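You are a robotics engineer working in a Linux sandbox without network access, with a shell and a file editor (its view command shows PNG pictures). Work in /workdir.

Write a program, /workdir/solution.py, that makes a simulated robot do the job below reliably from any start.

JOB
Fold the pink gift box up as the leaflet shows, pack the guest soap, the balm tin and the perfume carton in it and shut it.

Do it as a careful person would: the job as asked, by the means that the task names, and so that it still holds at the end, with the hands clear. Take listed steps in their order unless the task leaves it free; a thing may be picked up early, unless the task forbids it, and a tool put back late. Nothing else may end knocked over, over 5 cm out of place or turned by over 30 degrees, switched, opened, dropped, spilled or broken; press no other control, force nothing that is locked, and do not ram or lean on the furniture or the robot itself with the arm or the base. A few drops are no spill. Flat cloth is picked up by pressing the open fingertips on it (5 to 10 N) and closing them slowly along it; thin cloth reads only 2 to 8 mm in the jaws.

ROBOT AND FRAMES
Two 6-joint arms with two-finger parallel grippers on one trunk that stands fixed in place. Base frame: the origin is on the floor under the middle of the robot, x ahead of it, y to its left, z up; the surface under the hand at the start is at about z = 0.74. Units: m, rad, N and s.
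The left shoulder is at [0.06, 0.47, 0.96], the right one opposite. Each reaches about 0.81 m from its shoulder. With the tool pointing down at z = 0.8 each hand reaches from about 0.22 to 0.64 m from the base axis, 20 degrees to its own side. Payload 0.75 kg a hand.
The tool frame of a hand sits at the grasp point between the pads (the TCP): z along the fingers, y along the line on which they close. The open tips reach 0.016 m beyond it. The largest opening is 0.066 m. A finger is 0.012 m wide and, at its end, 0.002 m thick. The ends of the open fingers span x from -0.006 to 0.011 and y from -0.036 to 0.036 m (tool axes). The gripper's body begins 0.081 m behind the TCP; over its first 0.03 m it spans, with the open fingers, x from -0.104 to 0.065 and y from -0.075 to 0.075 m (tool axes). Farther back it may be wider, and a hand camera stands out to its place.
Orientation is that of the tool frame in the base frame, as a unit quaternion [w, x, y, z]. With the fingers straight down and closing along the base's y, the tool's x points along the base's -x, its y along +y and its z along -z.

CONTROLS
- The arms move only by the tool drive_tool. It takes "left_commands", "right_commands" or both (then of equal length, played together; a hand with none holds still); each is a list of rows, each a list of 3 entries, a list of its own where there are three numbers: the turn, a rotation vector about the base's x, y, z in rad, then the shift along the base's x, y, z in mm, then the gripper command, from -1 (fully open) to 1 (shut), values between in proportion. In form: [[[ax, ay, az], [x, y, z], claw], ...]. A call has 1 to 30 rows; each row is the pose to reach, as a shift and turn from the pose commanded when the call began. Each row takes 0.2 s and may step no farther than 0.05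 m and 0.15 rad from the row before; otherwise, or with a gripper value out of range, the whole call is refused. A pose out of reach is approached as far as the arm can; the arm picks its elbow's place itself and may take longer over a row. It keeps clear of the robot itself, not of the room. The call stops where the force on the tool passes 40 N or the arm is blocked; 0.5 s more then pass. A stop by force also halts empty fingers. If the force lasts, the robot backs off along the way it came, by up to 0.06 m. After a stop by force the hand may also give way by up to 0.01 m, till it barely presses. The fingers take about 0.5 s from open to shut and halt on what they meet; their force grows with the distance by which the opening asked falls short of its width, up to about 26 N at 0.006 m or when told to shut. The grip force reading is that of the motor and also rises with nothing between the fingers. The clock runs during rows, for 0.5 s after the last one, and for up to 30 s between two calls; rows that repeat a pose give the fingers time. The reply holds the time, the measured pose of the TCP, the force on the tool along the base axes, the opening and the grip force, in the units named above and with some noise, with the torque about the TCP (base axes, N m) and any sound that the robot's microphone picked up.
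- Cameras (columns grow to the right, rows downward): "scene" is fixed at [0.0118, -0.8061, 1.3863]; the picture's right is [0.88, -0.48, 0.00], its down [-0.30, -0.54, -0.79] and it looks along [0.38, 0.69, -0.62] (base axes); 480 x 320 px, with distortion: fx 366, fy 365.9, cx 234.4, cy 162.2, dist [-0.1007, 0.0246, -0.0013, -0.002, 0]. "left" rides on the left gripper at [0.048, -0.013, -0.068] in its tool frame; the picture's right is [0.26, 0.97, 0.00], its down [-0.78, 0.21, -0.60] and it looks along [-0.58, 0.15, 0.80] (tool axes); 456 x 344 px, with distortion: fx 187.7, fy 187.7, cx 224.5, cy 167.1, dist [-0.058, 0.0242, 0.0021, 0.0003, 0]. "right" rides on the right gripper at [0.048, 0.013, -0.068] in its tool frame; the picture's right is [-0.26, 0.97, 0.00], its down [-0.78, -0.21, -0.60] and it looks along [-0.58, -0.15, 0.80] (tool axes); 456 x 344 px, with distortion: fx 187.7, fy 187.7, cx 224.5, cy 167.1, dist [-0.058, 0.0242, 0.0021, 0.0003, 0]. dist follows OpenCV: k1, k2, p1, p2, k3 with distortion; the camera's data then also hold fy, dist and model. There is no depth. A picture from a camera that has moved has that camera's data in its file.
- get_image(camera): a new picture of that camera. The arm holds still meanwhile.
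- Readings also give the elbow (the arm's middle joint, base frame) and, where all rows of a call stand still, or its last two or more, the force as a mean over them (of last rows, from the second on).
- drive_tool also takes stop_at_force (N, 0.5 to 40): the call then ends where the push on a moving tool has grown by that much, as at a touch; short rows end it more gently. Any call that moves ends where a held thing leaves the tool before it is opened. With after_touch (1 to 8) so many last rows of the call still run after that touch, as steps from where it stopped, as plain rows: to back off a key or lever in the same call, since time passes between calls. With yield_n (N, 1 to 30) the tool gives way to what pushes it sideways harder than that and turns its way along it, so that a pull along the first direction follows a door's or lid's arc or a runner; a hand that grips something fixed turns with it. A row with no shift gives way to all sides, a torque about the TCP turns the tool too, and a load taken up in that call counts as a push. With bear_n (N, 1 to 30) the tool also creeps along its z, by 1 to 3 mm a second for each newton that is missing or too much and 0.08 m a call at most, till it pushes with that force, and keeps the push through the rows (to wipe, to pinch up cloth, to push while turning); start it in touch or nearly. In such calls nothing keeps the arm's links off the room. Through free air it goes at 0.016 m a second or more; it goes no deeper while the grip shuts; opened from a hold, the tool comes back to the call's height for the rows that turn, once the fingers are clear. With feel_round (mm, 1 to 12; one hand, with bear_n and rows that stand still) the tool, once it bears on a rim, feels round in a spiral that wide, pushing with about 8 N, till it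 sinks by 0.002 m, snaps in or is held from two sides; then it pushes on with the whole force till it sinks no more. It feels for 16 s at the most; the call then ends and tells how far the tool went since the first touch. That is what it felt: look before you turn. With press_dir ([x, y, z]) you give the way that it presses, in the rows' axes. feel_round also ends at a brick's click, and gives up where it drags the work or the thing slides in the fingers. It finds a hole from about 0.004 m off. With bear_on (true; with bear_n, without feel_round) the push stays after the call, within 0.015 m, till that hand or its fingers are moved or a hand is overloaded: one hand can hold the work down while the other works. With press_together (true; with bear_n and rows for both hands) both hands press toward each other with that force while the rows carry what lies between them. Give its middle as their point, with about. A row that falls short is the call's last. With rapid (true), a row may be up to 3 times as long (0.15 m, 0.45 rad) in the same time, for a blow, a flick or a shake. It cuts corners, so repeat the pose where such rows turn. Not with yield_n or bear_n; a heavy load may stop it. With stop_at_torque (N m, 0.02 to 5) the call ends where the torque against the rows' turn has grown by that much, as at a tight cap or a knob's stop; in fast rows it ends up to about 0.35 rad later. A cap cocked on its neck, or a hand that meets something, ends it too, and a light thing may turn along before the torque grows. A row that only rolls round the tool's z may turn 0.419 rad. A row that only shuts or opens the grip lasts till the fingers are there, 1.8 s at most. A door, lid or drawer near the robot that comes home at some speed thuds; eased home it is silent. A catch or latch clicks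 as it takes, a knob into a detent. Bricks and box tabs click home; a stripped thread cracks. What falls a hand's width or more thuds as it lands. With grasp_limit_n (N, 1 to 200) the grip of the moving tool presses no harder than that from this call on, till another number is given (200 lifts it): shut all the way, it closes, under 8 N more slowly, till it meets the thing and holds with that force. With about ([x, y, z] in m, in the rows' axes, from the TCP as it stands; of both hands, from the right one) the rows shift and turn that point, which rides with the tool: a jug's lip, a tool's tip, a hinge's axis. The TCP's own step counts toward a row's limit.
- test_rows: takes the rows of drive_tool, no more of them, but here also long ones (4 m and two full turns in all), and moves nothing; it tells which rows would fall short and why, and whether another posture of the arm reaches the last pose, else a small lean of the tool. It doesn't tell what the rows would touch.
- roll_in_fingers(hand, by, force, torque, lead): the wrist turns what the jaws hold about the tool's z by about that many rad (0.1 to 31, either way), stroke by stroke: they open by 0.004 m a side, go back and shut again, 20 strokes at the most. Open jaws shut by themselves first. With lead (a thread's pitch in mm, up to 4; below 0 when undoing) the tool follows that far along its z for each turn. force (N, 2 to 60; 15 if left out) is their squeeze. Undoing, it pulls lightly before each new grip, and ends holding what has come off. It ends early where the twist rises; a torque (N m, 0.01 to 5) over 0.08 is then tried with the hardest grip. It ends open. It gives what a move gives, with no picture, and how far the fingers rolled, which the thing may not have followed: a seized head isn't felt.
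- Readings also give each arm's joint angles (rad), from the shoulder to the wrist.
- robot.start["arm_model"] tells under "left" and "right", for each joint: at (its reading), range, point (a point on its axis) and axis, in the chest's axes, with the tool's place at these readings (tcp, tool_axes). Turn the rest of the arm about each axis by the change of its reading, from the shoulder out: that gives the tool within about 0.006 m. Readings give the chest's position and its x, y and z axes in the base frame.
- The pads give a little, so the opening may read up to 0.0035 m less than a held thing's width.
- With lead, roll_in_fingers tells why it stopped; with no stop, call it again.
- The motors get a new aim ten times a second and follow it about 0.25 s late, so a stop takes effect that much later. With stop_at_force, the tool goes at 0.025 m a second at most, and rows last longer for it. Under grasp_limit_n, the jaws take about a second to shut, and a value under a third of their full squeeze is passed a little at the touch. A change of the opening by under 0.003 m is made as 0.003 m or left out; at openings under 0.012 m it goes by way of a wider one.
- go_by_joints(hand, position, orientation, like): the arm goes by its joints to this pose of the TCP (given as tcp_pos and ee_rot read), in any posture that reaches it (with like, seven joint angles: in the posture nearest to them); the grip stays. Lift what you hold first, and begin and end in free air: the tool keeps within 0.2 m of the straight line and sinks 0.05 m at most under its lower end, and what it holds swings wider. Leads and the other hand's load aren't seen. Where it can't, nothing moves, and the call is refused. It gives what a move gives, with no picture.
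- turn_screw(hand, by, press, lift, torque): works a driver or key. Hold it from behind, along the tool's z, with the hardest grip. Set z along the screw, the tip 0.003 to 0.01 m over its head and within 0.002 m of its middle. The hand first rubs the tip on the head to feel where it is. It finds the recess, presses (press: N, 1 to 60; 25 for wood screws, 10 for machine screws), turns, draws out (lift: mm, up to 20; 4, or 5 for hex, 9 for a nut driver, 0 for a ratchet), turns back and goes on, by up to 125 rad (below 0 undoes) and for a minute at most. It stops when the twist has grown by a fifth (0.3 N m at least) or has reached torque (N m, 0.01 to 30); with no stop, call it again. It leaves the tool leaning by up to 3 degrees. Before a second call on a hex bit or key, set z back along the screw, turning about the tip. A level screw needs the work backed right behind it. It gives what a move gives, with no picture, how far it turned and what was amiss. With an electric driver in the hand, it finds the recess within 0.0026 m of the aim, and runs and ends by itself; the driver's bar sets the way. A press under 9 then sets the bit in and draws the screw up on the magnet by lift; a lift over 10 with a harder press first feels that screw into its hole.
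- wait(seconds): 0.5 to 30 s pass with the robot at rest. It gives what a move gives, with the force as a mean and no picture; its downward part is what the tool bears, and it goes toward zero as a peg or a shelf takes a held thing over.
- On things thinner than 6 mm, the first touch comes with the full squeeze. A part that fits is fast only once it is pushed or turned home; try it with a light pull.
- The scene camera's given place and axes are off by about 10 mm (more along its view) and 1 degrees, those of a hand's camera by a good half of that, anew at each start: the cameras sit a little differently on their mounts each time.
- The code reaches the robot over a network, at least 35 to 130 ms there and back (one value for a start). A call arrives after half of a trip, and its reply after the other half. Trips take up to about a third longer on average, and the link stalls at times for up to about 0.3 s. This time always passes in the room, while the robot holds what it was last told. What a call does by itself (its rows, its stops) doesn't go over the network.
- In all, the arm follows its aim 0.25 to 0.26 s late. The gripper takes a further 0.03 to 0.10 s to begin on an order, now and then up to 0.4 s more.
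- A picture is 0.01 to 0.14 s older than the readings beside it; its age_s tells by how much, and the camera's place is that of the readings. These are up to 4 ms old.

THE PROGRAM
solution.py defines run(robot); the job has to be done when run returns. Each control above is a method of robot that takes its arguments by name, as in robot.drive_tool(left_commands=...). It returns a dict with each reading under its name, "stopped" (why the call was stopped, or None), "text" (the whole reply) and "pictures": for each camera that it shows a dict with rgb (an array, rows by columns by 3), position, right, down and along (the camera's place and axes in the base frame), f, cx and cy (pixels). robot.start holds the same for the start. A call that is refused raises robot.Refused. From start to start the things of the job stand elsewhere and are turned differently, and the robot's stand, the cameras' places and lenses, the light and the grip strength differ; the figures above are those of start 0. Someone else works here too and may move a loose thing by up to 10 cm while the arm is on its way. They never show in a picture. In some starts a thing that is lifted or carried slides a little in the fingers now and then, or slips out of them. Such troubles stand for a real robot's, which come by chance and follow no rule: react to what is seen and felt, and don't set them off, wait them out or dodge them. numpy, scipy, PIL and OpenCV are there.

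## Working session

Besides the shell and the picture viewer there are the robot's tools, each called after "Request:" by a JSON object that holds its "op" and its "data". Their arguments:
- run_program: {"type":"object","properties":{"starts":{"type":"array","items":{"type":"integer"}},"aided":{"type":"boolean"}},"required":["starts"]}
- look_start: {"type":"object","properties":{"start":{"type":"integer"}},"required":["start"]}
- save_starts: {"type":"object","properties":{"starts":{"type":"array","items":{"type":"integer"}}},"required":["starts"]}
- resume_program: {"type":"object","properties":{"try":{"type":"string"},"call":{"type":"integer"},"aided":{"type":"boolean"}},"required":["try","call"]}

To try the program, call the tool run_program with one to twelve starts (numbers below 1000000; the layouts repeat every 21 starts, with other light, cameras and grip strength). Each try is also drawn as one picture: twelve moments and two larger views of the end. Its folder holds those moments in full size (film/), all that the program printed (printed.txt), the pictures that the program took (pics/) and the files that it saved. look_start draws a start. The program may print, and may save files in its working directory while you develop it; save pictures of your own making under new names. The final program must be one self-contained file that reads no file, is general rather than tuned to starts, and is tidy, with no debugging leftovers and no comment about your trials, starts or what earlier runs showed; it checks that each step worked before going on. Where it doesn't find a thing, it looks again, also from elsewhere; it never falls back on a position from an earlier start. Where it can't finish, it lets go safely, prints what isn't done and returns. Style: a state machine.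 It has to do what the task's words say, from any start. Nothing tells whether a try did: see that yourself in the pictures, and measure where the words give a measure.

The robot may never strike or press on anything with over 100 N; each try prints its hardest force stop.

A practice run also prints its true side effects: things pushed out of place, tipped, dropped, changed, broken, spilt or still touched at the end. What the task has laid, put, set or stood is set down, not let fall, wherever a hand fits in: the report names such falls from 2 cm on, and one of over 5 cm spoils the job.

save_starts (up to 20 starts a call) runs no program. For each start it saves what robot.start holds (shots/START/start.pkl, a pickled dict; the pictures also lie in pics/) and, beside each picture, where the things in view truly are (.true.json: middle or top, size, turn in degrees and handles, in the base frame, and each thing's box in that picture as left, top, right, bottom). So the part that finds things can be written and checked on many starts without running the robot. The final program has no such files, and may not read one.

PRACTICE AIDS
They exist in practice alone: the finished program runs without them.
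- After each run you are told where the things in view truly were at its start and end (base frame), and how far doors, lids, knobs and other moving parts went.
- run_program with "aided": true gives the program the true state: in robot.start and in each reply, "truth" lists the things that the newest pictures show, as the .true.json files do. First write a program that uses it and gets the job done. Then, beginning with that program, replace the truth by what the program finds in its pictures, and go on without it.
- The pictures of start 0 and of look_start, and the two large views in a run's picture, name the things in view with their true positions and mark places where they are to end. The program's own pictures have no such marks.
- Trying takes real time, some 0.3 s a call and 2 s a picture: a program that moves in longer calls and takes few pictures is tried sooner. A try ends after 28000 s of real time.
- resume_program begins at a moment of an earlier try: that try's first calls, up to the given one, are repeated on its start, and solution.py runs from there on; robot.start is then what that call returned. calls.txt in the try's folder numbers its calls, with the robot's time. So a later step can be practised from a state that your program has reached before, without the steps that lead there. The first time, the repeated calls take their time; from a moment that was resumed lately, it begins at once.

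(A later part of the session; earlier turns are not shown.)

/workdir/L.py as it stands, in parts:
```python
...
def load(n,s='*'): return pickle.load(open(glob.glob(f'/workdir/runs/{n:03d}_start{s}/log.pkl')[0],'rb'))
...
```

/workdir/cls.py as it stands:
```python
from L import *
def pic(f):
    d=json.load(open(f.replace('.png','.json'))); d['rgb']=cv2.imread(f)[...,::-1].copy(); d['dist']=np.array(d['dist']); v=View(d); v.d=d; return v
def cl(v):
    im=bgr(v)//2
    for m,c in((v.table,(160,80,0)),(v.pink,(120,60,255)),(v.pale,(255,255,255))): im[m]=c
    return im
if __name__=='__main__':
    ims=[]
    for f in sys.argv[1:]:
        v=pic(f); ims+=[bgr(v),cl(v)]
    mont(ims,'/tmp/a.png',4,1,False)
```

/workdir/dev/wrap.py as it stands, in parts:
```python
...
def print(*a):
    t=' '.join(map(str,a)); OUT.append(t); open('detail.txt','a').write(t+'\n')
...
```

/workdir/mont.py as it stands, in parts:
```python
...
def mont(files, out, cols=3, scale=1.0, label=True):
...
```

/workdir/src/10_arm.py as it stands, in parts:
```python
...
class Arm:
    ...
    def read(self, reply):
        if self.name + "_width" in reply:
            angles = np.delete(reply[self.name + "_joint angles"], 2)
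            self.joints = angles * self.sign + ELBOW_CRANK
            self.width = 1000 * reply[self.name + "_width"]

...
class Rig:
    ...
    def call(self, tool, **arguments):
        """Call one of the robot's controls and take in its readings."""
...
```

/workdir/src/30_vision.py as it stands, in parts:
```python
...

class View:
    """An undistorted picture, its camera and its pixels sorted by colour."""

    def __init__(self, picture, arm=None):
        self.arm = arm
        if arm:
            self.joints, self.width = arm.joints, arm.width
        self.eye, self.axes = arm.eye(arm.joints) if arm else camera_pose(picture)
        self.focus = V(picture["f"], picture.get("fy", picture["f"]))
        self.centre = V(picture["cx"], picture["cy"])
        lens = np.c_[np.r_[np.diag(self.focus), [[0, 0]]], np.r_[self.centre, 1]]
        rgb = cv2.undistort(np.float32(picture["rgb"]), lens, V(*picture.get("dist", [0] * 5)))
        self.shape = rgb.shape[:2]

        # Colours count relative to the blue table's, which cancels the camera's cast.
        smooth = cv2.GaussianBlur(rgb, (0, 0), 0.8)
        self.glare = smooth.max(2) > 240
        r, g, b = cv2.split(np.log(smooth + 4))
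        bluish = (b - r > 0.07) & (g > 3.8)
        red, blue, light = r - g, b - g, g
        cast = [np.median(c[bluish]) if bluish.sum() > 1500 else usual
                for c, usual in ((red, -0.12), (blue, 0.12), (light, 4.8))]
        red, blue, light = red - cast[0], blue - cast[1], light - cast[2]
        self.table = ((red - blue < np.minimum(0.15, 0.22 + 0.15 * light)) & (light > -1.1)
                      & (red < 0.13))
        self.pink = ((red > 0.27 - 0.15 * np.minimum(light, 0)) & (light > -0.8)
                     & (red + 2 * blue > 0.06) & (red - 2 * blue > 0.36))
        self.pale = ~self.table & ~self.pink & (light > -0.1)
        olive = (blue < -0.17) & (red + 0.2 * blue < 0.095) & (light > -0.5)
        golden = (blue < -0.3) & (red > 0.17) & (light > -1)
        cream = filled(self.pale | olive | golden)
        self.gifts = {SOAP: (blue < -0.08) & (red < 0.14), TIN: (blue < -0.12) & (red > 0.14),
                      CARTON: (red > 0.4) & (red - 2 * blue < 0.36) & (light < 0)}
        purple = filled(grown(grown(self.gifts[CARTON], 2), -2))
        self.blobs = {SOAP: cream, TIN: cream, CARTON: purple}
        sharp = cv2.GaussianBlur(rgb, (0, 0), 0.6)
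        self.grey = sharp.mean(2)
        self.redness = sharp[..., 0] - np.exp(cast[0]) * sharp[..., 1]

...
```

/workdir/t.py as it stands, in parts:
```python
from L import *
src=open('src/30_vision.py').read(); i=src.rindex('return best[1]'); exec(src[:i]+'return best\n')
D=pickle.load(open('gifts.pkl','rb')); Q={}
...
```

Request:
{"op": "save_starts", "data": {"starts": [1000,1001,1002,1003,1004,1005,1006,1007,1008,1009,1010,1011,1012,1013,1014,1015,1016,1017,1018,1019]}}

```text
shots/1000: start.pkl, pics/000_scene.true.json, pics/000_right.true.json, pics/000_left.true.json
shots/1001: start.pkl, pics/000_scene.true.json, pics/000_right.true.json, pics/000_left.true.json
shots/1002: start.pkl, pics/000_scene.true.json, pics/000_right.true.json, pics/000_left.true.json
shots/1003: start.pkl, pics/000_scene.true.json, pics/000_right.true.json, pics/000_left.true.json
shots/1004: start.pkl, pics/000_scene.true.json, pics/000_right.true.json, pics/000_left.true.json
shots/1005: start.pkl, pics/000_scene.true.json, pics/000_right.true.json, pics/000_left.true.json
shots/1006: start.pkl, pics/000_scene.true.json, pics/000_right.true.json, pics/000_left.true.json
shots/1007: start.pkl, pics/000_scene.true.json, pics/000_right.true.json, pics/000_left.true.json
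shots/1008: start.pkl, pics/000_scene.true.json, pics/000_right.true.json, pics/000_left.true.json
shots/1009: start.pkl, pics/000_scene.true.json, pics/000_right.true.json, pics/000_left.true.json
shots/1010: start.pkl, pics/000_scene.true.json, pics/000_right.true.json, pics/000_left.true.json
shots/1011: start.pkl, pics/000_scene.true.json, pics/000_right.true.json, pics/000_left.true.json
shots/1012: start.pkl, pics/000_scene.true.json, pics/000_right.true.json, pics/000_left.true.json
shots/1013: start.pkl, pics/000_scene.true.json, pics/000_right.true.json, pics/000_left.true.json
shots/1014: start.pkl, pics/000_scene.true.json, pics/000_right.true.json, pics/000_left.true.json
shots/1015: start.pkl, pics/000_scene.true.json, pics/000_right.true.json, pics/000_left.true.json
shots/1016: start.pkl, pics/000_scene.true.json, pics/000_right.true.json, pics/000_left.true.json
shots/1017: start.pkl, pics/000_scene.true.json, pics/000_right.true.json, pics/000_left.true.json
shots/1018: start.pkl, pics/000_scene.true.json, pics/000_right.true.json, pics/000_left.true.json
shots/1019: start.pkl, pics/000_scene.true.json, pics/000_right.true.json, pics/000_left.true.json
```

```bash
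cd /workdir && df -h . | tail -1; du -sh shots; sed -n '/^class Rig/,$p' src/10_arm.py
```

```text
/dev/vda        252G   14G   69G  17% /
82M	shots
class Rig:
    """Moves the arms to true poses and takes pictures."""

    def __init__(self, robot):
        self.robot, self.clicks = robot, 0
        self.right, self.left = self.arms = Arm("right", robot.start), Arm("left", robot.start)

    def call(self, tool, **arguments):
        """Call one of the robot's controls and take in its readings."""
        try:
            reply = getattr(self.robot, tool)(**arguments)
        except self.robot.Refused as refusal:
            raise Trouble(f"{tool} was refused: {refusal}") from None
        for arm in self.arms:
            arm.read(reply)
        self.clicks += str(reply.get("heard")).count("click")
        return reply

    def picture(self, arm=None):
        name = arm.name if arm else "scene"
        return View(self.call("get_image", camera=name)["pictures"][name], arm)

    def command(self, arm, joints):
        """Set the arm's commanded pose outright; gives the reason of a stop, if any."""
        p, R = arm.nominal(joints)
        x, y, z, w = Rotation.from_matrix(R).as_quat().tolist()
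        reply = self.call("go_by_joints", hand=arm.name, position=((p + TABLE) / 1000).tolist(),
                          orientation=[w, x, y, z],
                          like=np.insert((joints - ELBOW_CRANK) * arm.sign, 2, 0).tolist())
        arm.sent = joints
        return reply["stopped"] or ""

    def mend(self, stop, moved):
        """A stop makes the robot drop its commands: give them anew after a slip, else give way."""
        for _ in range(5):
            if SLIP in stop:
                stop = max(self.command(arm, arm.sent) for arm in self.arms)
        if stop:
            for arm in self.arms if "force" in stop or SLIP in stop else moved:
                arm.restart(arm.joints)
            raise Trouble(stop)

    def jump(self, arm, pose):
        """Go to a pose by the joints."""
        stop = self.command(arm, arm.solve(pose.p, pose.R)[0])
        arm.restart(arm.sent)
        self.mend(stop, [arm])

    def move(self, ways, step=25, abreast=False, carrying=False, **options):
        """Take each arm of ways through its poses, by step mm a row; abreast, pose by pose."""
        paces = {arm: arm.pace(way, step) for arm, way in ways.items()}
        rows = {arm: arm.rows(way, np.max([*paces.values()], 0) if abreast else paces[arm])
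                for arm, way in ways.items()}
        count = max(map(len, rows.values()))
        orders = {arm: arm.orders(r + r[-1:] * (count - len(r))) for arm, r in rows.items()}
        queue, last = [], {arm: arm.sent for arm in ways}
        for i in range(count):
            shifts = [arm.shift(last[arm], orders[arm][i].joints) for arm in ways]
            parts = 1 + int(max(max(norm(turn) / 0.14, norm(way) / 46) for turn, way in shifts))
            for t in np.arange(1, parts + 1) / parts:
                queue.append({arm: o[i]._replace(joints=last[arm] + (o[i].joints - last[arm]) * t)
                              for arm, o in orders.items()})
            last = {arm: orders[arm][i].joints for arm in ways}
        while queue:
            del queue[:self.send(queue[:30], carrying, options)]

    def send(self, queue, carrying, options):
        """Play up to 30 rows; tell how many of them were played."""
        arms = list(queue[0])
        commands = {
            arm.name + "_commands": [
                [v.tolist() for v in arm.shift(arm.sent, orders[arm].joints)]
                + [float(np.clip(1 - 2 * orders[arm].width / FULL_OPEN, -1, 1))]
                for orders in queue]
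            for arm in arms}
        reply = self.call("drive_tool", **commands, **options)
        stop = reply["stopped"] or next((key for key in reply if "out of reach" in key), "")
        played = len(queue)
        if stop:
            played = min(played, next((int(w) for w in stop.split() if w.isdigit()), played)) or 1
        for arm in arms:
            arm.sent, arm.jaws, arm.row = queue[played - 1][arm]
        self.mend(stop, arms)
        if stop and carrying:
            raise Trouble(stop)
        return played
```

Request:
{"op": "save_starts", "data": {"starts": [1020,1021,1022,1023,1024,1025,1026,1027,1028,1029,1030,1031,1032,1033,1034,1035,1036,1037,1038,1039]}}

```text
shots/1020: start.pkl, pics/000_scene.true.json, pics/000_right.true.json, pics/000_left.true.json
shots/1021: start.pkl, pics/000_scene.true.json, pics/000_right.true.json, pics/000_left.true.json
shots/1022: start.pkl, pics/000_scene.true.json, pics/000_right.true.json, pics/000_left.true.json
shots/1023: start.pkl, pics/000_scene.true.json, pics/000_right.true.json, pics/000_left.true.json
shots/1024: start.pkl, pics/000_scene.true.json, pics/000_right.true.json, pics/000_left.true.json
shots/1025: start.pkl, pics/000_scene.true.json, pics/000_right.true.json, pics/000_left.true.json
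shots/1026: start.pkl, pics/000_scene.true.json, pics/000_right.true.json, pics/000_left.true.json
shots/1027: start.pkl, pics/000_scene.true.json, pics/000_right.true.json, pics/000_left.true.json
shots/1028: start.pkl, pics/000_scene.true.json, pics/000_right.true.json, pics/000_left.true.json
shots/1029: start.pkl, pics/000_scene.true.json, pics/000_right.true.json, pics/000_left.true.json
shots/1030: start.pkl, pics/000_scene.true.json, pics/000_right.true.json, pics/000_left.true.json
shots/1031: start.pkl, pics/000_scene.true.json, pics/000_right.true.json, pics/000_left.true.json
shots/1032: start.pkl, pics/000_scene.true.json, pics/000_right.true.json, pics/000_left.true.json
shots/1033: start.pkl, pics/000_scene.true.json, pics/000_right.true.json, pics/000_left.true.json
shots/1034: start.pkl, pics/000_scene.true.json, pics/000_right.true.json, pics/000_left.true.json
shots/1035: start.pkl, pics/000_scene.true.json, pics/000_right.true.json, pics/000_left.true.json
shots/1036: start.pkl, pics/000_scene.true.json, pics/000_right.true.json, pics/000_left.true.json
shots/1037: start.pkl, pics/000_scene.true.json, pics/000_right.true.json, pics/000_left.true.json
shots/1038: start.pkl, pics/000_scene.true.json, pics/000_right.true.json, pics/000_left.true.json
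shots/1039: start.pkl, pics/000_scene.true.json, pics/000_right.true.json, pics/000_left.true.json
```

Request:
{"op": "save_starts", "data": {"starts": [1040,1041,1042,1043,1044,1045,1046,1047,1048,1049,1050,1051,1052,1053,1054,1055,1056,1057,1058,1059]}}

```text
shots/1040: start.pkl, pics/000_scene.true.json, pics/000_right.true.json, pics/000_left.true.json
shots/1041: start.pkl, pics/000_scene.true.json, pics/000_right.true.json, pics/000_left.true.json
shots/1042: start.pkl, pics/000_scene.true.json, pics/000_right.true.json, pics/000_left.true.json
shots/1043: start.pkl, pics/000_scene.true.json, pics/000_right.true.json, pics/000_left.true.json
shots/1044: start.pkl, pics/000_scene.true.json, pics/000_right.true.json, pics/000_left.true.json
shots/1045: start.pkl, pics/000_scene.true.json, pics/000_right.true.json, pics/000_left.true.json
shots/1046: start.pkl, pics/000_scene.true.json, pics/000_right.true.json, pics/000_left.true.json
shots/1047: start.pkl, pics/000_scene.true.json, pics/000_right.true.json, pics/000_left.true.json
shots/1048: start.pkl, pics/000_scene.true.json, pics/000_right.true.json, pics/000_left.true.json
shots/1049: start.pkl, pics/000_scene.true.json, pics/000_right.true.json, pics/000_left.true.json
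shots/1050: start.pkl, pics/000_scene.true.json, pics/000_right.true.json, pics/000_left.true.json
shots/1051: start.pkl, pics/000_scene.true.json, pics/000_right.true.json, pics/000_left.true.json
shots/1052: start.pkl, pics/000_scene.true.json, pics/000_right.true.json, pics/000_left.true.json
shots/1053: start.pkl, pics/000_scene.true.json, pics/000_right.true.json, pics/000_left.true.json
shots/1054: start.pkl, pics/000_scene.true.json, pics/000_right.true.json, pics/000_left.true.json
shots/1055: start.pkl, pics/000_scene.true.json, pics/000_right.true.json, pics/000_left.true.json
shots/1056: start.pkl, pics/000_scene.true.json, pics/000_right.true.json, pics/000_left.true.json
shots/1057: start.pkl, pics/000_scene.true.json, pics/000_right.true.json, pics/000_left.true.json
shots/1058: start.pkl, pics/000_scene.true.json, pics/000_right.true.json, pics/000_left.true.json
shots/1059: start.pkl, pics/000_scene.true.json, pics/000_right.true.json, pics/000_left.true.json
```

Request:
{"op": "save_starts", "data": {"starts": [1060,1061,1062,1063,1064,1065,1066,1067,1068,1069,1070,1071,1072,1073,1074,1075,1076,1077,1078,1079]}}

```text
shots/1060: start.pkl, pics/000_scene.true.json, pics/000_right.true.json, pics/000_left.true.json
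shots/1061: start.pkl, pics/000_scene.true.json, pics/000_right.true.json, pics/000_left.true.json
shots/1062: start.pkl, pics/000_scene.true.json, pics/000_right.true.json, pics/000_left.true.json
shots/1063: start.pkl, pics/000_scene.true.json, pics/000_right.true.json, pics/000_left.true.json
shots/1064: start.pkl, pics/000_scene.true.json, pics/000_right.true.json, pics/000_left.true.json
shots/1065: start.pkl, pics/000_scene.true.json, pics/000_right.true.json, pics/000_left.true.json
shots/1066: start.pkl, pics/000_scene.true.json, pics/000_right.true.json, pics/000_left.true.json
shots/1067: start.pkl, pics/000_scene.true.json, pics/000_right.true.json, pics/000_left.true.json
shots/1068: start.pkl, pics/000_scene.true.json, pics/000_right.true.json, pics/000_left.true.json
shots/1069: start.pkl, pics/000_scene.true.json, pics/000_right.true.json, pics/000_left.true.json
shots/1070: start.pkl, pics/000_scene.true.json, pics/000_right.true.json, pics/000_left.true.json
shots/1071: start.pkl, pics/000_scene.true.json, pics/000_right.true.json, pics/000_left.true.json
shots/1072: start.pkl, pics/000_scene.true.json, pics/000_right.true.json, pics/000_left.true.json
shots/1073: start.pkl, pics/000_scene.true.json, pics/000_right.true.json, pics/000_left.true.json
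shots/1074: start.pkl, pics/000_scene.true.json, pics/000_right.true.json, pics/000_left.true.json
shots/1075: start.pkl, pics/000_scene.true.json, pics/000_right.true.json, pics/000_left.true.json
shots/1076: start.pkl, pics/000_scene.true.json, pics/000_right.true.json, pics/000_left.true.json
shots/1077: start.pkl, pics/000_scene.true.json, pics/000_right.true.json, pics/000_left.true.json
shots/1078: start.pkl, pics/000_scene.true.json, pics/000_right.true.json, pics/000_left.true.json
shots/1079: start.pkl, pics/000_scene.true.json, pics/000_right.true.json, pics/000_left.true.json
```

Request:
{"op": "save_starts", "data": {"starts": [1080,1081,1082,1083,1084,1085,1086,1087,1088,1089,1090,1091,1092,1093,1094,1095,1096,1097,1098,1099]}}

```text
shots/1080: start.pkl, pics/000_scene.true.json, pics/000_right.true.json, pics/000_left.true.json
shots/1081: start.pkl, pics/000_scene.true.json, pics/000_right.true.json, pics/000_left.true.json
shots/1082: start.pkl, pics/000_scene.true.json, pics/000_right.true.json, pics/000_left.true.json
shots/1083: start.pkl, pics/000_scene.true.json, pics/000_right.true.json, pics/000_left.true.json
shots/1084: start.pkl, pics/000_scene.true.json, pics/000_right.true.json, pics/000_left.true.json
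shots/1085: start.pkl, pics/000_scene.true.json, pics/000_right.true.json, pics/000_left.true.json
shots/1086: start.pkl, pics/000_scene.true.json, pics/000_right.true.json, pics/000_left.true.json
shots/1087: start.pkl, pics/000_scene.true.json, pics/000_right.true.json, pics/000_left.true.json
shots/1088: start.pkl, pics/000_scene.true.json, pics/000_right.true.json, pics/000_left.true.json
shots/1089: start.pkl, pics/000_scene.true.json, pics/000_right.true.json, pics/000_left.true.json
shots/1090: start.pkl, pics/000_scene.true.json, pics/000_right.true.json, pics/000_left.true.json
shots/1091: start.pkl, pics/000_scene.true.json, pics/000_right.true.json, pics/000_left.true.json
shots/1092: start.pkl, pics/000_scene.true.json, pics/000_right.true.json, pics/000_left.true.json
shots/1093: start.pkl, pics/000_scene.true.json, pics/000_right.true.json, pics/000_left.true.json
shots/1094: start.pkl, pics/000_scene.true.json, pics/000_right.true.json, pics/000_left.true.json
shots/1095: start.pkl, pics/000_scene.true.json, pics/000_right.true.json, pics/000_left.true.json
shots/1096: start.pkl, pics/000_scene.true.json, pics/000_right.true.json, pics/000_left.true.json
shots/1097: start.pkl, pics/000_scene.true.json, pics/000_right.true.json, pics/000_left.true.json
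shots/1098: start.pkl, pics/000_scene.true.json, pics/000_right.true.json, pics/000_left.true.json
shots/1099: start.pkl, pics/000_scene.true.json, pics/000_right.true.json, pics/000_left.true.json
```

Request:
{"op": "save_starts", "data": {"starts": [1100,1101,1102,1103,1104,1105,1106,1107,1108,1109,1110,1111,1112,1113,1114,1115,1116,1117,1118,1119]}}

```text
shots/1100: start.pkl, pics/000_scene.true.json, pics/000_right.true.json, pics/000_left.true.json
shots/1101: start.pkl, pics/000_scene.true.json, pics/000_right.true.json, pics/000_left.true.json
shots/1102: start.pkl, pics/000_scene.true.json, pics/000_right.true.json, pics/000_left.true.json
shots/1103: start.pkl, pics/000_scene.true.json, pics/000_right.true.json, pics/000_left.true.json
shots/1104: start.pkl, pics/000_scene.true.json, pics/000_right.true.json, pics/000_left.true.json
shots/1105: start.pkl, pics/000_scene.true.json, pics/000_right.true.json, pics/000_left.true.json
shots/1106: start.pkl, pics/000_scene.true.json, pics/000_right.true.json, pics/000_left.true.json
shots/1107: start.pkl, pics/000_scene.true.json, pics/000_right.true.json, pics/000_left.true.json
shots/1108: start.pkl, pics/000_scene.true.json, pics/000_right.true.json, pics/000_left.true.json
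shots/1109: start.pkl, pics/000_scene.true.json, pics/000_right.true.json, pics/000_left.true.json
shots/1110: start.pkl, pics/000_scene.true.json, pics/000_right.true.json, pics/000_left.true.json
shots/1111: start.pkl, pics/000_scene.true.json, pics/000_right.true.json, pics/000_left.true.json
shots/1112: start.pkl, pics/000_scene.true.json, pics/000_right.true.json, pics/000_left.true.json
shots/1113: start.pkl, pics/000_scene.true.json, pics/000_right.true.json, pics/000_left.true.json
shots/1114: start.pkl, pics/000_scene.true.json, pics/000_right.true.json, pics/000_left.true.json
shots/1115: start.pkl, pics/000_scene.true.json, pics/000_right.true.json, pics/000_left.true.json
shots/1116: start.pkl, pics/000_scene.true.json, pics/000_right.true.json, pics/000_left.true.json
shots/1117: start.pkl, pics/000_scene.true.json, pics/000_right.true.json, pics/000_left.true.json
shots/1118: start.pkl, pics/000_scene.true.json, pics/000_right.true.json, pics/000_left.true.json
shots/1119: start.pkl, pics/000_scene.true.json, pics/000_right.true.json, pics/000_left.true.json
```

Request:
{"op": "save_starts", "data": {"starts": [1120,1121,1122,1123,1124,1125,1126,1127,1128,1129,1130,1131,1132,1133,1134,1135,1136,1137,1138,1139]}}

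```text
shots/1120: start.pkl, pics/000_scene.true.json, pics/000_right.true.json, pics/000_left.true.json
shots/1121: start.pkl, pics/000_scene.true.json, pics/000_right.true.json, pics/000_left.true.json
shots/1122: start.pkl, pics/000_scene.true.json, pics/000_right.true.json, pics/000_left.true.json
shots/1123: start.pkl, pics/000_scene.true.json, pics/000_right.true.json, pics/000_left.true.json
shots/1124: start.pkl, pics/000_scene.true.json, pics/000_right.true.json, pics/000_left.true.json
shots/1125: start.pkl, pics/000_scene.true.json, pics/000_right.true.json, pics/000_left.true.json
shots/1126: start.pkl, pics/000_scene.true.json, pics/000_right.true.json, pics/000_left.true.json
shots/1127: start.pkl, pics/000_scene.true.json, pics/000_right.true.json, pics/000_left.true.json
shots/1128: start.pkl, pics/000_scene.true.json, pics/000_right.true.json, pics/000_left.true.json
shots/1129: start.pkl, pics/000_scene.true.json, pics/000_right.true.json, pics/000_left.true.json
shots/1130: start.pkl, pics/000_scene.true.json, pics/000_right.true.json, pics/000_left.true.json
shots/1131: start.pkl, pics/000_scene.true.json, pics/000_right.true.json, pics/000_left.true.json
shots/1132: start.pkl, pics/000_scene.true.json, pics/000_right.true.json, pics/000_left.true.json
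shots/1133: start.pkl, pics/000_scene.true.json, pics/000_right.true.json, pics/000_left.true.json
shots/1134: start.pkl, pics/000_scene.true.json, pics/000_right.true.json, pics/000_left.true.json
shots/1135: start.pkl, pics/000_scene.true.json, pics/000_right.true.json, pics/000_left.true.json
shots/1136: start.pkl, pics/000_scene.true.json, pics/000_right.true.json, pics/000_left.true.json
shots/1137: start.pkl, pics/000_scene.true.json, pics/000_right.true.json, pics/000_left.true.json
shots/1138: start.pkl, pics/000_scene.true.json, pics/000_right.true.json, pics/000_left.true.json
shots/1139: start.pkl, pics/000_scene.true.json, pics/000_right.true.json, pics/000_left.true.json
```

```bash
cd /workdir && cat > cams.py <<'E'
import glob,cv2,numpy as np,pickle,sys
np.set_printoptions(precision=2,suppress=True,linewidth=200)
rows=[];fs=[]
for f in sorted(glob.glob('shots/*/pics/000_*.png')):
    im=np.float32(cv2.imread(f)[...,::-1]); s=cv2.GaussianBlur(im,(0,0),2)
    r,g,b=cv2.split(np.log(s+4))
    x=np.where(g>3.9,b-r,-9); top=np.partition(x.ravel(),-1500)[-1500]; m=x>top-0.12
    me=cv2.erode(np.uint8(m),np.ones((9,9)))>0
    noise=1.48*np.median(abs(im-s)[me][:,1])
    G=im[...,1]; g1=cv2.GaussianBlur(G,(0,0),0.7); g2=cv2.GaussianBlur(G,(0,0),2.5)
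    mag=lambda a:np.hypot(*np.gradient(a))
    a,c=mag(g1),mag(g2); k=c>np.percentile(c,99.5)
    rows.append([np.median(v[m]) for v in (r-g,b-g,g)]+[noise,np.percentile(a[k]/c[k],80),(im.max(2)>250).mean()*100]); fs.append(f)
R=np.array(rows); pickle.dump((fs,R),open('/tmp/cams.pkl','wb'))
print(len(R)); print(np.percentile(R,[0,1,5,25,50,75,95,99,100],axis=0))
med=np.median(R,0); sd=1.48*np.median(abs(R-med),0); sd[-1]=1.5
for f,r in zip(fs,R):
    z=(r-med)/sd
    if abs(z).max()>3.2: print(f.split('/')[1],f[-9:-4],r,z.round().astype(int))
E
python3 cams.py
```

```text
483
[[-0.46  0.07  4.54  0.69  1.96  0.  ]
 [-0.2   0.08  4.57  0.73  2.01  0.  ]
 [-0.17  0.09  4.62  0.78  2.11  0.  ]
 [-0.14  0.11  4.73  0.95  2.41  0.  ]
 [-0.12  0.13  4.82  1.24  2.63  0.  ]
 [-0.1   0.14  4.91  1.64  2.83  0.22]
 [-0.07  0.17  5.03  2.25  3.07  7.21]
 [-0.04  0.19  5.13  2.45  3.16 14.67]
 [ 0.01  0.32  5.16  2.48  3.27 23.57]]
1002 _left [-0.13  0.1   5.16  0.81  2.59  4.81] [ 0 -1  3 -1  0  3]
1003 right [-0.11  0.15  4.98  0.77  2.01  5.38] [ 0  1  1 -1 -2  4]
1004 right [-0.13  0.11  5.06  1.77  2.71  7.51] [ 0 -1  2  1  0  5]
1007 right [-0.11  0.15  4.94  1.43  2.01  6.15] [ 0  1  1  0 -2  4]
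1012 _left [-0.13  0.13  5.04  0.91  2.24  8.39] [ 0  0  2 -1 -1  6]
1012 right [-0.13  0.12  5.15  0.95  2.91 18.9 ] [ 0  0  3 -1  1 13]
1012 scene [-0.12  0.12  5.    1.49  2.72  4.98] [0 0 1 1 0 3]
1015 _left [-0.08  0.13  5.05  1.42  2.93 23.57] [ 1  0  2  0  1 16]
1015 right [-0.1   0.12  4.98  0.94  2.53  5.6 ] [ 1  0  1 -1  0  4]
1026 _left [-0.14  0.14  5.14  1.19  2.32 10.44] [-1  0  2  0 -1  7]
1027 _left [-0.12  0.11  5.05  0.83  2.22  8.34] [ 0 -1  2 -1 -1  6]
1028 right [-0.16  0.15  5.09  0.85  2.53  9.37] [-1  1  2 -1  0  6]
1046 right [-0.11  0.1   4.91  1.1   2.41  4.83] [ 0 -1  1  0 -1  3]
1048 right [ 0.01  0.08  4.95  1.86  2.58 16.71] [ 4 -2  1  1  0 11]
1052 _left [-0.15  0.09  5.11  2.36  2.59  5.25] [-1 -1  2  2  0  4]
1055 right [-0.1   0.13  5.02  0.75  2.12 12.35] [ 1  0  1 -1 -2  8]
1059 scene [-0.46  0.32  4.67  1.29  2.78  0.  ] [-11   8  -1   0   0   0]
1060 right [-0.1   0.1   4.97  2.4   2.17  6.27] [ 1 -1  1  2 -1  4]
1067 right [-0.15  0.18  5.05  0.78  2.1  12.1 ] [-1  2  2 -1 -2  8]
1069 scene [-0.16  0.18  5.    2.25  2.8   5.92] [-1  2  1  2  1  4]
1073 right [-0.1   0.13  4.93  1.24  2.27  7.23] [ 1  0  1  0 -1  5]
1074 _left [-0.1   0.11  5.13  0.79  2.17 15.96] [ 1 -1  2 -1 -1 11]
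1074 right [-0.13  0.13  4.99  0.81  2.61  8.57] [ 0  0  1 -1  0  6]
1089 right [-0.23  0.2   5.05  1.2   2.04  5.01] [-3  3  2  0 -2  3]
1094 right [-0.12  0.17  4.95  1.64  2.68  6.27] [0 2 1 1 0 4]
1112 scene [-0.07  0.08  4.94  1.06  3.05  4.82] [ 2 -2  1  0  1  3]
1119 right [-0.1   0.11  5.    1.42  2.77  7.34] [ 1 -1  1  0  0  5]
1119 scene [-0.14  0.14  5.14  1.1   2.66  9.24] [-1  1  2  0  0  6]
1120 _left [-0.08  0.09  4.89  1.3   2.36  6.55] [ 1 -1  1  0 -1  4]
1120 right [-0.1   0.12  5.    1.3   2.74 12.32] [1 0 1 0 0 8]
1121 _left [-0.11  0.13  5.06  2.1   2.27 14.23] [ 0  0  2  2 -1  9]
1121 right [-0.09  0.12  5.03  1.55  2.19  9.15] [ 1  0  2  1 -1  6]
1123 right [-0.09  0.09  5.06  1.38  2.34  9.39] [ 1 -1  2  0 -1  6]
1130 _left [-0.12  0.11  4.98  1.32  2.52  5.72] [ 0 -1  1  0  0  4]
1136 right [-0.03  0.09  4.97  1.98  2.51 10.05] [ 3 -1  1  2  0  7]
1139 _left [-0.06  0.09  4.98  0.75  2.54 10.97] [ 2 -1  1 -1  0  7]
12 right [-0.16  0.13  4.95  1.94  2.62  5.38] [-1  0  1  1  0  4]
18 _left [-0.08  0.12  5.05  2.36  2.58  7.05] [1 0 2 2 0 5]
18 scene [-0.08  0.11  5.    2.45  2.99  4.98] [ 1 -1  1  2  1  3]
19 _left [-0.12  0.13  5.16  2.25  2.57 14.94] [ 0  0  3  2  0 10]
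19 right [-0.08  0.11  5.08  2.48  2.88 14.61] [ 1 -1  2  3  1 10]
5 right [-0.09  0.09  4.99  1.01  2.32 11.34] [ 1 -1  1  0 -1  8]
6 right [-0.04  0.09  5.01  1.06  2.32 10.64] [ 3 -1  1  0 -1  7]
```

```bash
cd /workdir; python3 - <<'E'
import pickle,numpy as np
np.set_printoptions(precision=2,suppress=True,linewidth=200)
fs,R=pickle.load(open('/tmp/cams.pkl','rb'))
x=R[:,1]-R[:,0]; o=np.argsort(x)
for i in list(o[:8])+list(o[-8:]): print(fs[i],R[i],x[i].round(2))
x=R[:,1]+R[:,0]; o=np.argsort(x)
for i in list(o[:3])+list(o[-3:]): print('tint',fs[i],R[i],x[i].round(2))
E
python3 cls.py shots/1059/pics/000_scene.png shots/1048/pics/000_right.png shots/1089/pics/000_right.png shots/1015/pics/000_left.png shots/1012/pics/000_right.png shots/1136/pics/000_right.png
```

```text
shots/1048/pics/000_right.png [ 0.01  0.08  4.95  1.86  2.58 16.71] 0.07
shots/1115/pics/000_scene.png [-0.04  0.08  4.85  1.21  2.8   3.12] 0.12
shots/1136/pics/000_right.png [-0.03  0.09  4.97  1.98  2.51 10.05] 0.12
shots/1036/pics/000_scene.png [-0.03  0.09  4.73  1.3   3.22  0.04] 0.12
shots/1032/pics/000_left.png [-0.04  0.09  4.85  0.78  2.35  0.15] 0.13
shots/1125/pics/000_scene.png [-0.04  0.09  4.82  1.55  2.89  1.29] 0.13
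shots/6/pics/000_right.png [-0.04  0.09  5.01  1.06  2.32 10.64] 0.13
shots/1122/pics/000_right.png [-0.04  0.1   4.7   1.17  2.2   0.  ] 0.13
shots/4/pics/000_left.png [-0.2   0.16  4.65  1.64  2.02  0.  ] 0.36
shots/1021/pics/000_scene.png [-0.18  0.19  4.64  0.82  2.9   0.  ] 0.36
shots/1026/pics/000_right.png [-0.19  0.17  5.09  1.15  2.67  4.14] 0.37
shots/1036/pics/000_left.png [-0.2   0.18  4.78  1.43  2.79  0.  ] 0.37
shots/1068/pics/000_scene.png [-0.21  0.16  4.82  1.29  3.12  0.  ] 0.38
shots/1097/pics/000_left.png [-0.2   0.17  4.84  0.88  2.23  0.  ] 0.38
shots/1089/pics/000_right.png [-0.23  0.2   5.05  1.2   2.04  5.01] 0.43
shots/1059/pics/000_scene.png [-0.46  0.32  4.67  1.29  2.78  0.  ] 0.78
tint shots/1059/pics/000_scene.png [-0.46  0.32  4.67  1.29  2.78  0.  ] -0.13
tint shots/1039/pics/000_scene.png [-0.21  0.14  4.83  0.93  2.7   0.  ] -0.06
tint shots/1017/pics/000_left.png [-0.15  0.09  4.95  2.15  2.63  0.  ] -0.06
tint shots/1061/pics/000_left.png [-0.09  0.16  4.72  1.19  2.19  0.  ] 0.07
tint shots/1083/pics/000_scene.png [-0.08  0.16  4.73  1.24  2.85  0.01] 0.08
tint shots/1048/pics/000_right.png [ 0.01  0.08  4.95  1.86  2.58 16.71] 0.1
```

View /tmp/a.png

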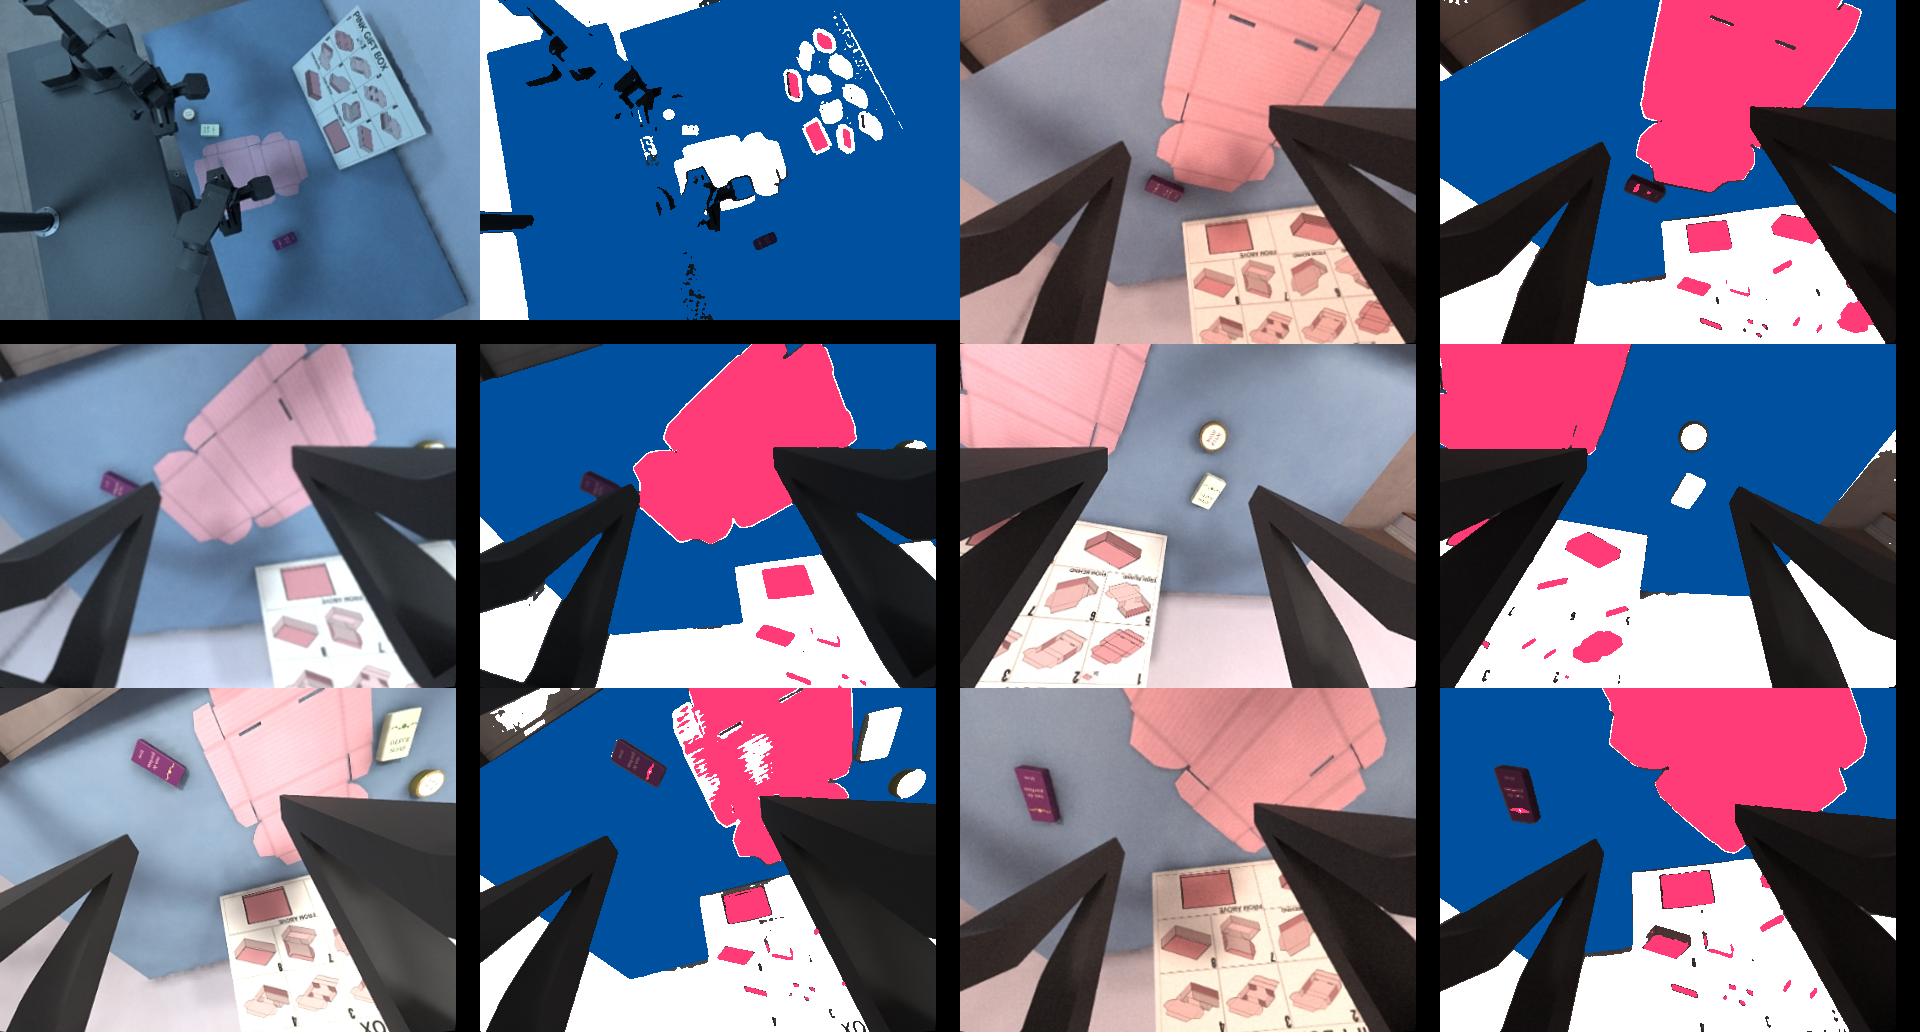

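```bash
cd /workdir && cp -r src src_064 && cat ed.py && python3 - <<'E'
import re
def sub(f,a,b):
    t=open(f).read(); assert t.count(a)==1,(f,a,t.count(a)); open(f,'w').write(t.replace(a,b))
f='src/30_vision.py'
sub(f,'''class View:
    """An undistorted picture, its camera and its pixels sorted by colour."""

    def __init__(self, picture, arm=None):''','''def table_colour(colours, usual):
    """The table's colour in a picture: that of the bluest pixels, or of those as blue as usual."""
    red, blue, light = colours
    blueness = np.where(light > 3.8, blue - red, -1)
    typical = np.percentile(blueness, 97) if usual is None else usual[1] - usual[0]
    bluish = blueness > typical - 0.16
    return np.median(colours[:, bluish], 1) if bluish.sum() > 1500 else usual


class View:
    """An undistorted picture, its camera and its pixels sorted by colour."""

    def __init__(self, picture, arm=None, usual_cast=None):''')
sub(f,'''        bluish = (b - r > 0.07) & (g > 3.8)
        red, blue, light = r - g, b - g, g
        cast = [np.median(c[bluish]) if bluish.sum() > 1500 else usual
                for c, usual in ((red, -0.12), (blue, 0.12), (light, 4.8))]
        red, blue, light = red - cast[0], blue - cast[1], light - cast[2]
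''','''        colours = np.array([r - g, b - g, g])
        self.cast = table_colour(colours, usual_cast)
        red, blue, light = colours - self.cast[:, None, None]
''')
sub(f,'''        self.pink = ((red > 0.27 - 0.15 * np.minimum(light, 0)) & (light > -0.8)
                     & (red + 2 * blue > 0.06) & (red - 2 * blue > 0.36))
''','''        rosy = red + 0.08 * (smooth[..., 0] > 250)      # a clipped red is redder than it shows
        self.pink = ((rosy > 0.27 - 0.15 * np.minimum(light, 0)) & (light > -0.8)
                     & (rosy + 2 * blue > 0.06) & (rosy - 2 * blue > 0.36))
''')
sub(f,'np.exp(cast[0])','np.exp(self.cast[0])')
f='src/10_arm.py'
sub(f,'self.robot, self.clicks = robot, 0','self.robot, self.clicks, self.casts = robot, 0, {}')
sub(f,'''        name = arm.name if arm else "scene"
        return View(self.call("get_image", camera=name)["pictures"][name], arm)
''','''        """A view from a hand or the scene camera; a camera's first one tells its colour cast."""
        name = arm.name if arm else "scene"
        picture = self.call("get_image", camera=name)["pictures"][name]
        view = View(picture, arm, self.casts.get(name))
        self.casts.setdefault(name, view.cast)
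        return view
''')
E
python3 - <<'E'
import sys; sys.argv=['x']
from cls import *
ims=[]
for f in 'shots/1059/pics/000_scene.png shots/1012/pics/000_right.png runs/064_start114/pics/267_left.png shots/1074/pics/000_left.png shots/19/pics/000_left.png shots/1026/pics/000_right.png'.split(): ims.append(cv2.resize(cl(pic(f)),None,fx=.6,fy=.6))
mont(ims,'/tmp/a.png',3,1,False)
E
ls view | head -30
```

```text
def sub(f,*pairs):
    f='/workdir/src/'+f if '/' not in f else f
    s=open(f).read()
    for a,b in zip(pairs[::2],pairs[1::2]):
        assert s.count(a)==1,(s.count(a),a)
        s=s.replace(a,b)
    open(f,'w').write(s)
def between(f,a,b,new):
    f='/workdir/src/'+f if '/' not in f else f
    s=open(f).read(); assert s.count(a)==1,(s.count(a),a)
    i=s.index(a); j=s.index(b,i+len(a)); open(f,'w').write(s[:i]+new+s[j:])
a.png
b.png
c.png
rows.pkl
sl.png
t.png
```

View /tmp/a.png

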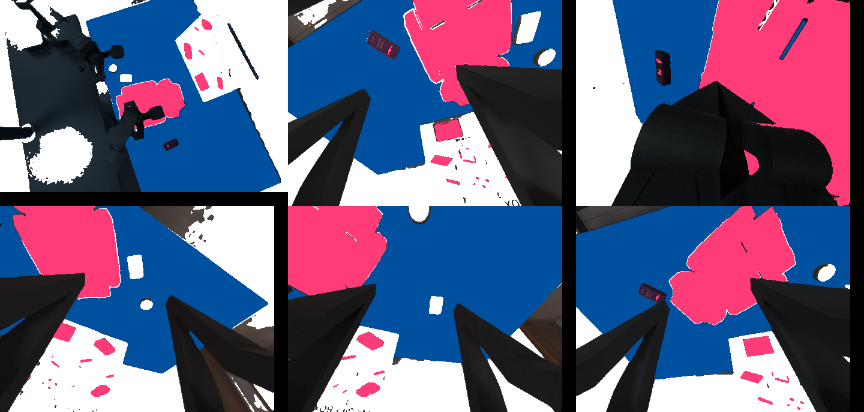

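```bash
cd /workdir && python3 - <<'E'
import cv2,numpy as np,glob
# leaflet close-up from the film frame of a start where it is square to the camera
im=cv2.imread(sorted(glob.glob('runs/063_start100/film/*.png'))[-1])
M=cv2.getRotationMatrix2D((125,125),-52,3.4); M[:,2]+=(450-125,330-125)
cv2.imwrite('/tmp/a.png',cv2.warpAffine(im,M,(900,660),flags=cv2.INTER_CUBIC))
E
cat src/45_poses.py
```

```text
# ---------------------------------------------------------------- hand poses in the box frame

LEADING, TRAILING = 1, -1


def touch(arm, point, azimuth, tilt, width=0, force=ZERO, finger=0, roll=90, lean=0):
    """The pose that has a fingertip (or the middle between the two) at a point."""
    R = aim(azimuth, tilt, roll * arm.side) @ Ry(lean)
    tip = V(2.5 - 5 * np.sign(lean), arm.side * finger * (width / 2 + 1), TIP)
    return Pose(V(*point) - R @ tip, R, width, V(*force))


class Leaf(NamedTuple):
    """A panel that lies flat, and how the hands go about raising it."""
    name: object
    hinge: tuple        # a point on its crease
    depth: float        # from the crease to the edge
    azimuth: float      # the way the hand comes, over the edge to the crease
    width: float        # the opening of that hand while it swings the panel
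    hold: tuple         # where the other hand pins the card down, and its tilt
    lean: float = 0
    levers: tuple = ((7, 20), (15, 26))     # inset of the inner tip and angle of each lift

    def point(self, out, up):
        return V(*self.hinge, up) - out * V(*cs(self.azimuth), 0)

    def sight(self):
        """The point to look at in order to measure the panel."""
        return V(*self.hinge, 10) * V(0.33, 0.7, 1)

    def pin(self, arm):
        x, y, tilt = self.hold
        return touch(arm, (x, y, 4), self.azimuth + 180, tilt)

    def lever(self, arm, inset, tilt, width):
        """The leading tip stands inside the hinge, the trailing one beyond the edge."""
        return touch(arm, self.point(-inset, 3), self.azimuth, tilt, width, ZERO, LEADING,
                     lean=self.lean)

    def wedge(self, arm, out, up, push_in=0, push_up=0, tilt=42):
        """The trailing tip of the slanted hand is this far out from the hinge and up."""
        force = V(*cs(self.azimuth), 0) * push_in + push_up * UP
        return touch(arm, self.point(out, up), self.azimuth, tilt, self.width, force, TRAILING,
                     lean=0.6 * self.lean)

    def under(self, arm, angle, radius, force, tilt):
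        """The trailing tip pushes on the underside of the panel, raised by an angle."""
        c, s = cs(angle)
        out, up = radius * c + 2 * s, 1.5 + radius * s - 2 * c
        return self.wedge(arm, out, up, force * s, force * c, tilt)


def side_leaf(end):
    return Leaf(("side", end), (SIDE_X * end, 0), WALL, azimuth=90 + 90 * end, width=60,
                hold=(-42 * end, 0, 36))


def wing_leaf(end, lean):
    return Leaf(("wing", end), (WING_X * end, 152), WING, azimuth=90 + 90 * end, width=40,
                hold=(-24 * end, 116, 38), lean=lean)


TOP_LEAF = Leaf("top", (0, TOP_Y), 44.7, azimuth=90, width=50, hold=(0, -70, 44),
                levers=((1, 22), (8, 28)))
FLAP_LEAF = Leaf("flap", (0, FLAP_Y), FLAP, azimuth=-90, width=40, hold=(0, 120, 40))


def side_point(end, angle, up, y):
    """A point on a side wall that stands at an angle."""
    c, s = cs(angle)
    return V(end * (SIDE_X + up * c), y, 1.5 + up * s)


def side_grip(arm, end, angle):
    return touch(arm, side_point(end, angle, 22, 20), 90 + 90 * end, 6 if angle < 80 else 2)


def ear_grip(arm, end, way, angle, side_angle=80):
    """The fingers pinch the front (way -1) or back (way 1) ear, turned in by an angle."""
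    (c, s), (side_c, side_s) = cs(angle), cs(side_angle)
    point = side_point(end, side_angle, 22, way * (EAR_Y + 41 * c))
    return touch(arm, point + 41 * s * V(-end * side_s, 0, side_c), 90 + 90 * end,
                 min(90 - side_angle, 12), roll=arm.side * end * way * (90 - angle))


def ear_squeeze(arm, end, angle, spare=0):
    """The jaws span the corner between a side wall and its back ear, turned in by an angle."""
    c, s = cs(90 - angle / 2)
    point = V(end * SIDE_X, EAR_Y, 24) + (28 * c - 8) * V(-end * s, -c, 0)
    width = 56 * s + 3 * c + spare
    return touch(arm, point, 90 + 90 * end, 2, width, roll=-arm.side * end * angle / 2)


def floor_pin(arm, end):
    """The fingertips pin the floor down while the other hand works at an end."""
    return touch(arm, (-22 * end, 24, 4), 90 * end - 90, 38)


def brace(end, width, height=4, force=0):
    """One tip stands on the floor of the box; the other finger draws a side wall upright."""
    R = Ry(-6 * end) @ aim(-90, 27)
    tip = V(5, -np.sign(R[0, 1]) * end * (width / 2 + 1), TIP)
    return Pose(V(44 * end, 14, height) - R @ tip, R, width, -force * UP)


def nip(arm, angle, width=0, up=32, force=0, bend=76):
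    """The fingers pinch the standing inner wall while the front wall is raised by an angle."""
    (c, s), (c2, s2) = cs(angle), cs(angle + bend)
    point = -40, -WALL_Y - WALL * c - up * c2, 1.5 + WALL * s + up * s2
    return touch(arm, point, 90, 90 - 0.8 * angle - bend, width, force * V(0, s, c))


def before_front(arm, y, z, tilt=50):
    return touch(arm, (0, y, z), 90, tilt, 64, ZERO, TRAILING)


def front_push(arm, angle, force):
    """The trailing tip pushes on the outer face of the front wall, raised by an angle."""
    c, s = cs(angle)
    pose = before_front(arm, -WALL_Y - 29 * c - 2.5 * s, 1.5 + 29 * s - 2.5 * c,
                        np.interp(angle, (20, 80), (50, 58)))
    return pose.pushing(0, force * s, force * c)


def span(arm, trailing, leading):
    """The pose that has the two tips at two points that lie along the box's y."""
    _, y, z = leading - trailing
    tilt = max(np.degrees(np.arctan2(z, arm.side * y)), 0)
    return touch(arm, trailing, 90 * arm.side, tilt, np.hypot(y, z) - 2, ZERO, TRAILING)


def front_roll(arm, dip, height, gap=0, out=24):
    """One tip holds the front wall up; the other lies on the inner wall, which dips by an angle."""
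    (c, s), (top_c, top_s) = cs(dip), cs(min(dip, 0))
    return span(arm, V(0, -59, height), V(0, -WALL_Y + 6.7 * top_c + out * c + (2 + gap) * s,
                                          42.8 - 6.7 * top_s - out * s + (2 + gap) * c))


def front_grip(arm, tip=0):
    """The fingers pinch the finished front wall, with the box tipped forward by an angle."""
    c, s = cs(tip)
    return touch(arm, (0, -58 + 5 * c - 24 * s, 5 * s + 24 * c), 90, 3 + tip)


def lid_point(back, lid, out, off=2.5):
    """A point off the lid's outer face, and the direction into that face."""
    (c, s), (c2, s2) = cs(back), cs(back + lid)
    normal = V(0, -s2, c2)
    return V(0, WALL_Y + 41 * c + out * c2, 1.5 + 41 * s + out * s2) - off * normal, normal


def behind_lid(arm, y, z):
    return touch(arm, (0, y, z), -90, 50)


def lid_push(arm, back, lid, out=56, width=0, force=0, off=2.5):
    """The leading tip pushes on the lid's outer face, at these angles of back wall and lid."""
    point, (_, y, z) = lid_point(back, lid, out, off)
    tilt = np.interp(back + lid, (65, 98, 115, 140), (55, 60, 60, 46))
    return touch(arm, point, -90, tilt, width, force * V(0, y, max(z, 0)), LEADING)


def straddle(arm, lid, x=0, out=56):
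    """One tip holds the back wall up; the other lies on the lid."""
    return span(arm, V(x, 59.5, np.interp(lid, (65, 90), (32, 20))),
                lid_point(90, lid, out)[0] + V(x, 0, 0))


def rim_hold(arm, y=-41, z=48):
    """The flat of the fingers lies on top of the front wall."""
    return touch(arm, (0, y, z), 90, 68, 30, roll=0)


def before_flap(arm, y, z):
    return touch(arm, (0, y, z), 90, 60)


def flap_push(arm, lid, flap, force=0, off=2.5):
    """The tips push on the flap's outer face, at these angles of lid and flap."""
    c, s = cs(90 + lid + flap)
    normal = V(0, -s, c)
    point = lid_point(90, lid, FLAP_Y - LID_Y, 0)[0] + 19 * V(0, c, s) - off * normal
    return before_flap(arm, *point[1:]).pushing(*force * normal)


# Where each gift is to lie in the box, turned as the hand needs it.
BERTH = {SOAP: V(-47, 3, 0), TIN: V(3, 3, 50), CARTON: V(49, 3, 0)}


def gift_grip(arm, lean=15, cant=0):
    """A grip across a gift's width, in its own frame, leaning about the jaws' line or canted."""
    R = aim(90 * arm.side, lean) @ about(0, np.radians(cant))
    return Pose((10 + 0.2 * abs(cant)) * UP - R @ V(2.5, 0, TIP - 3), R)
```

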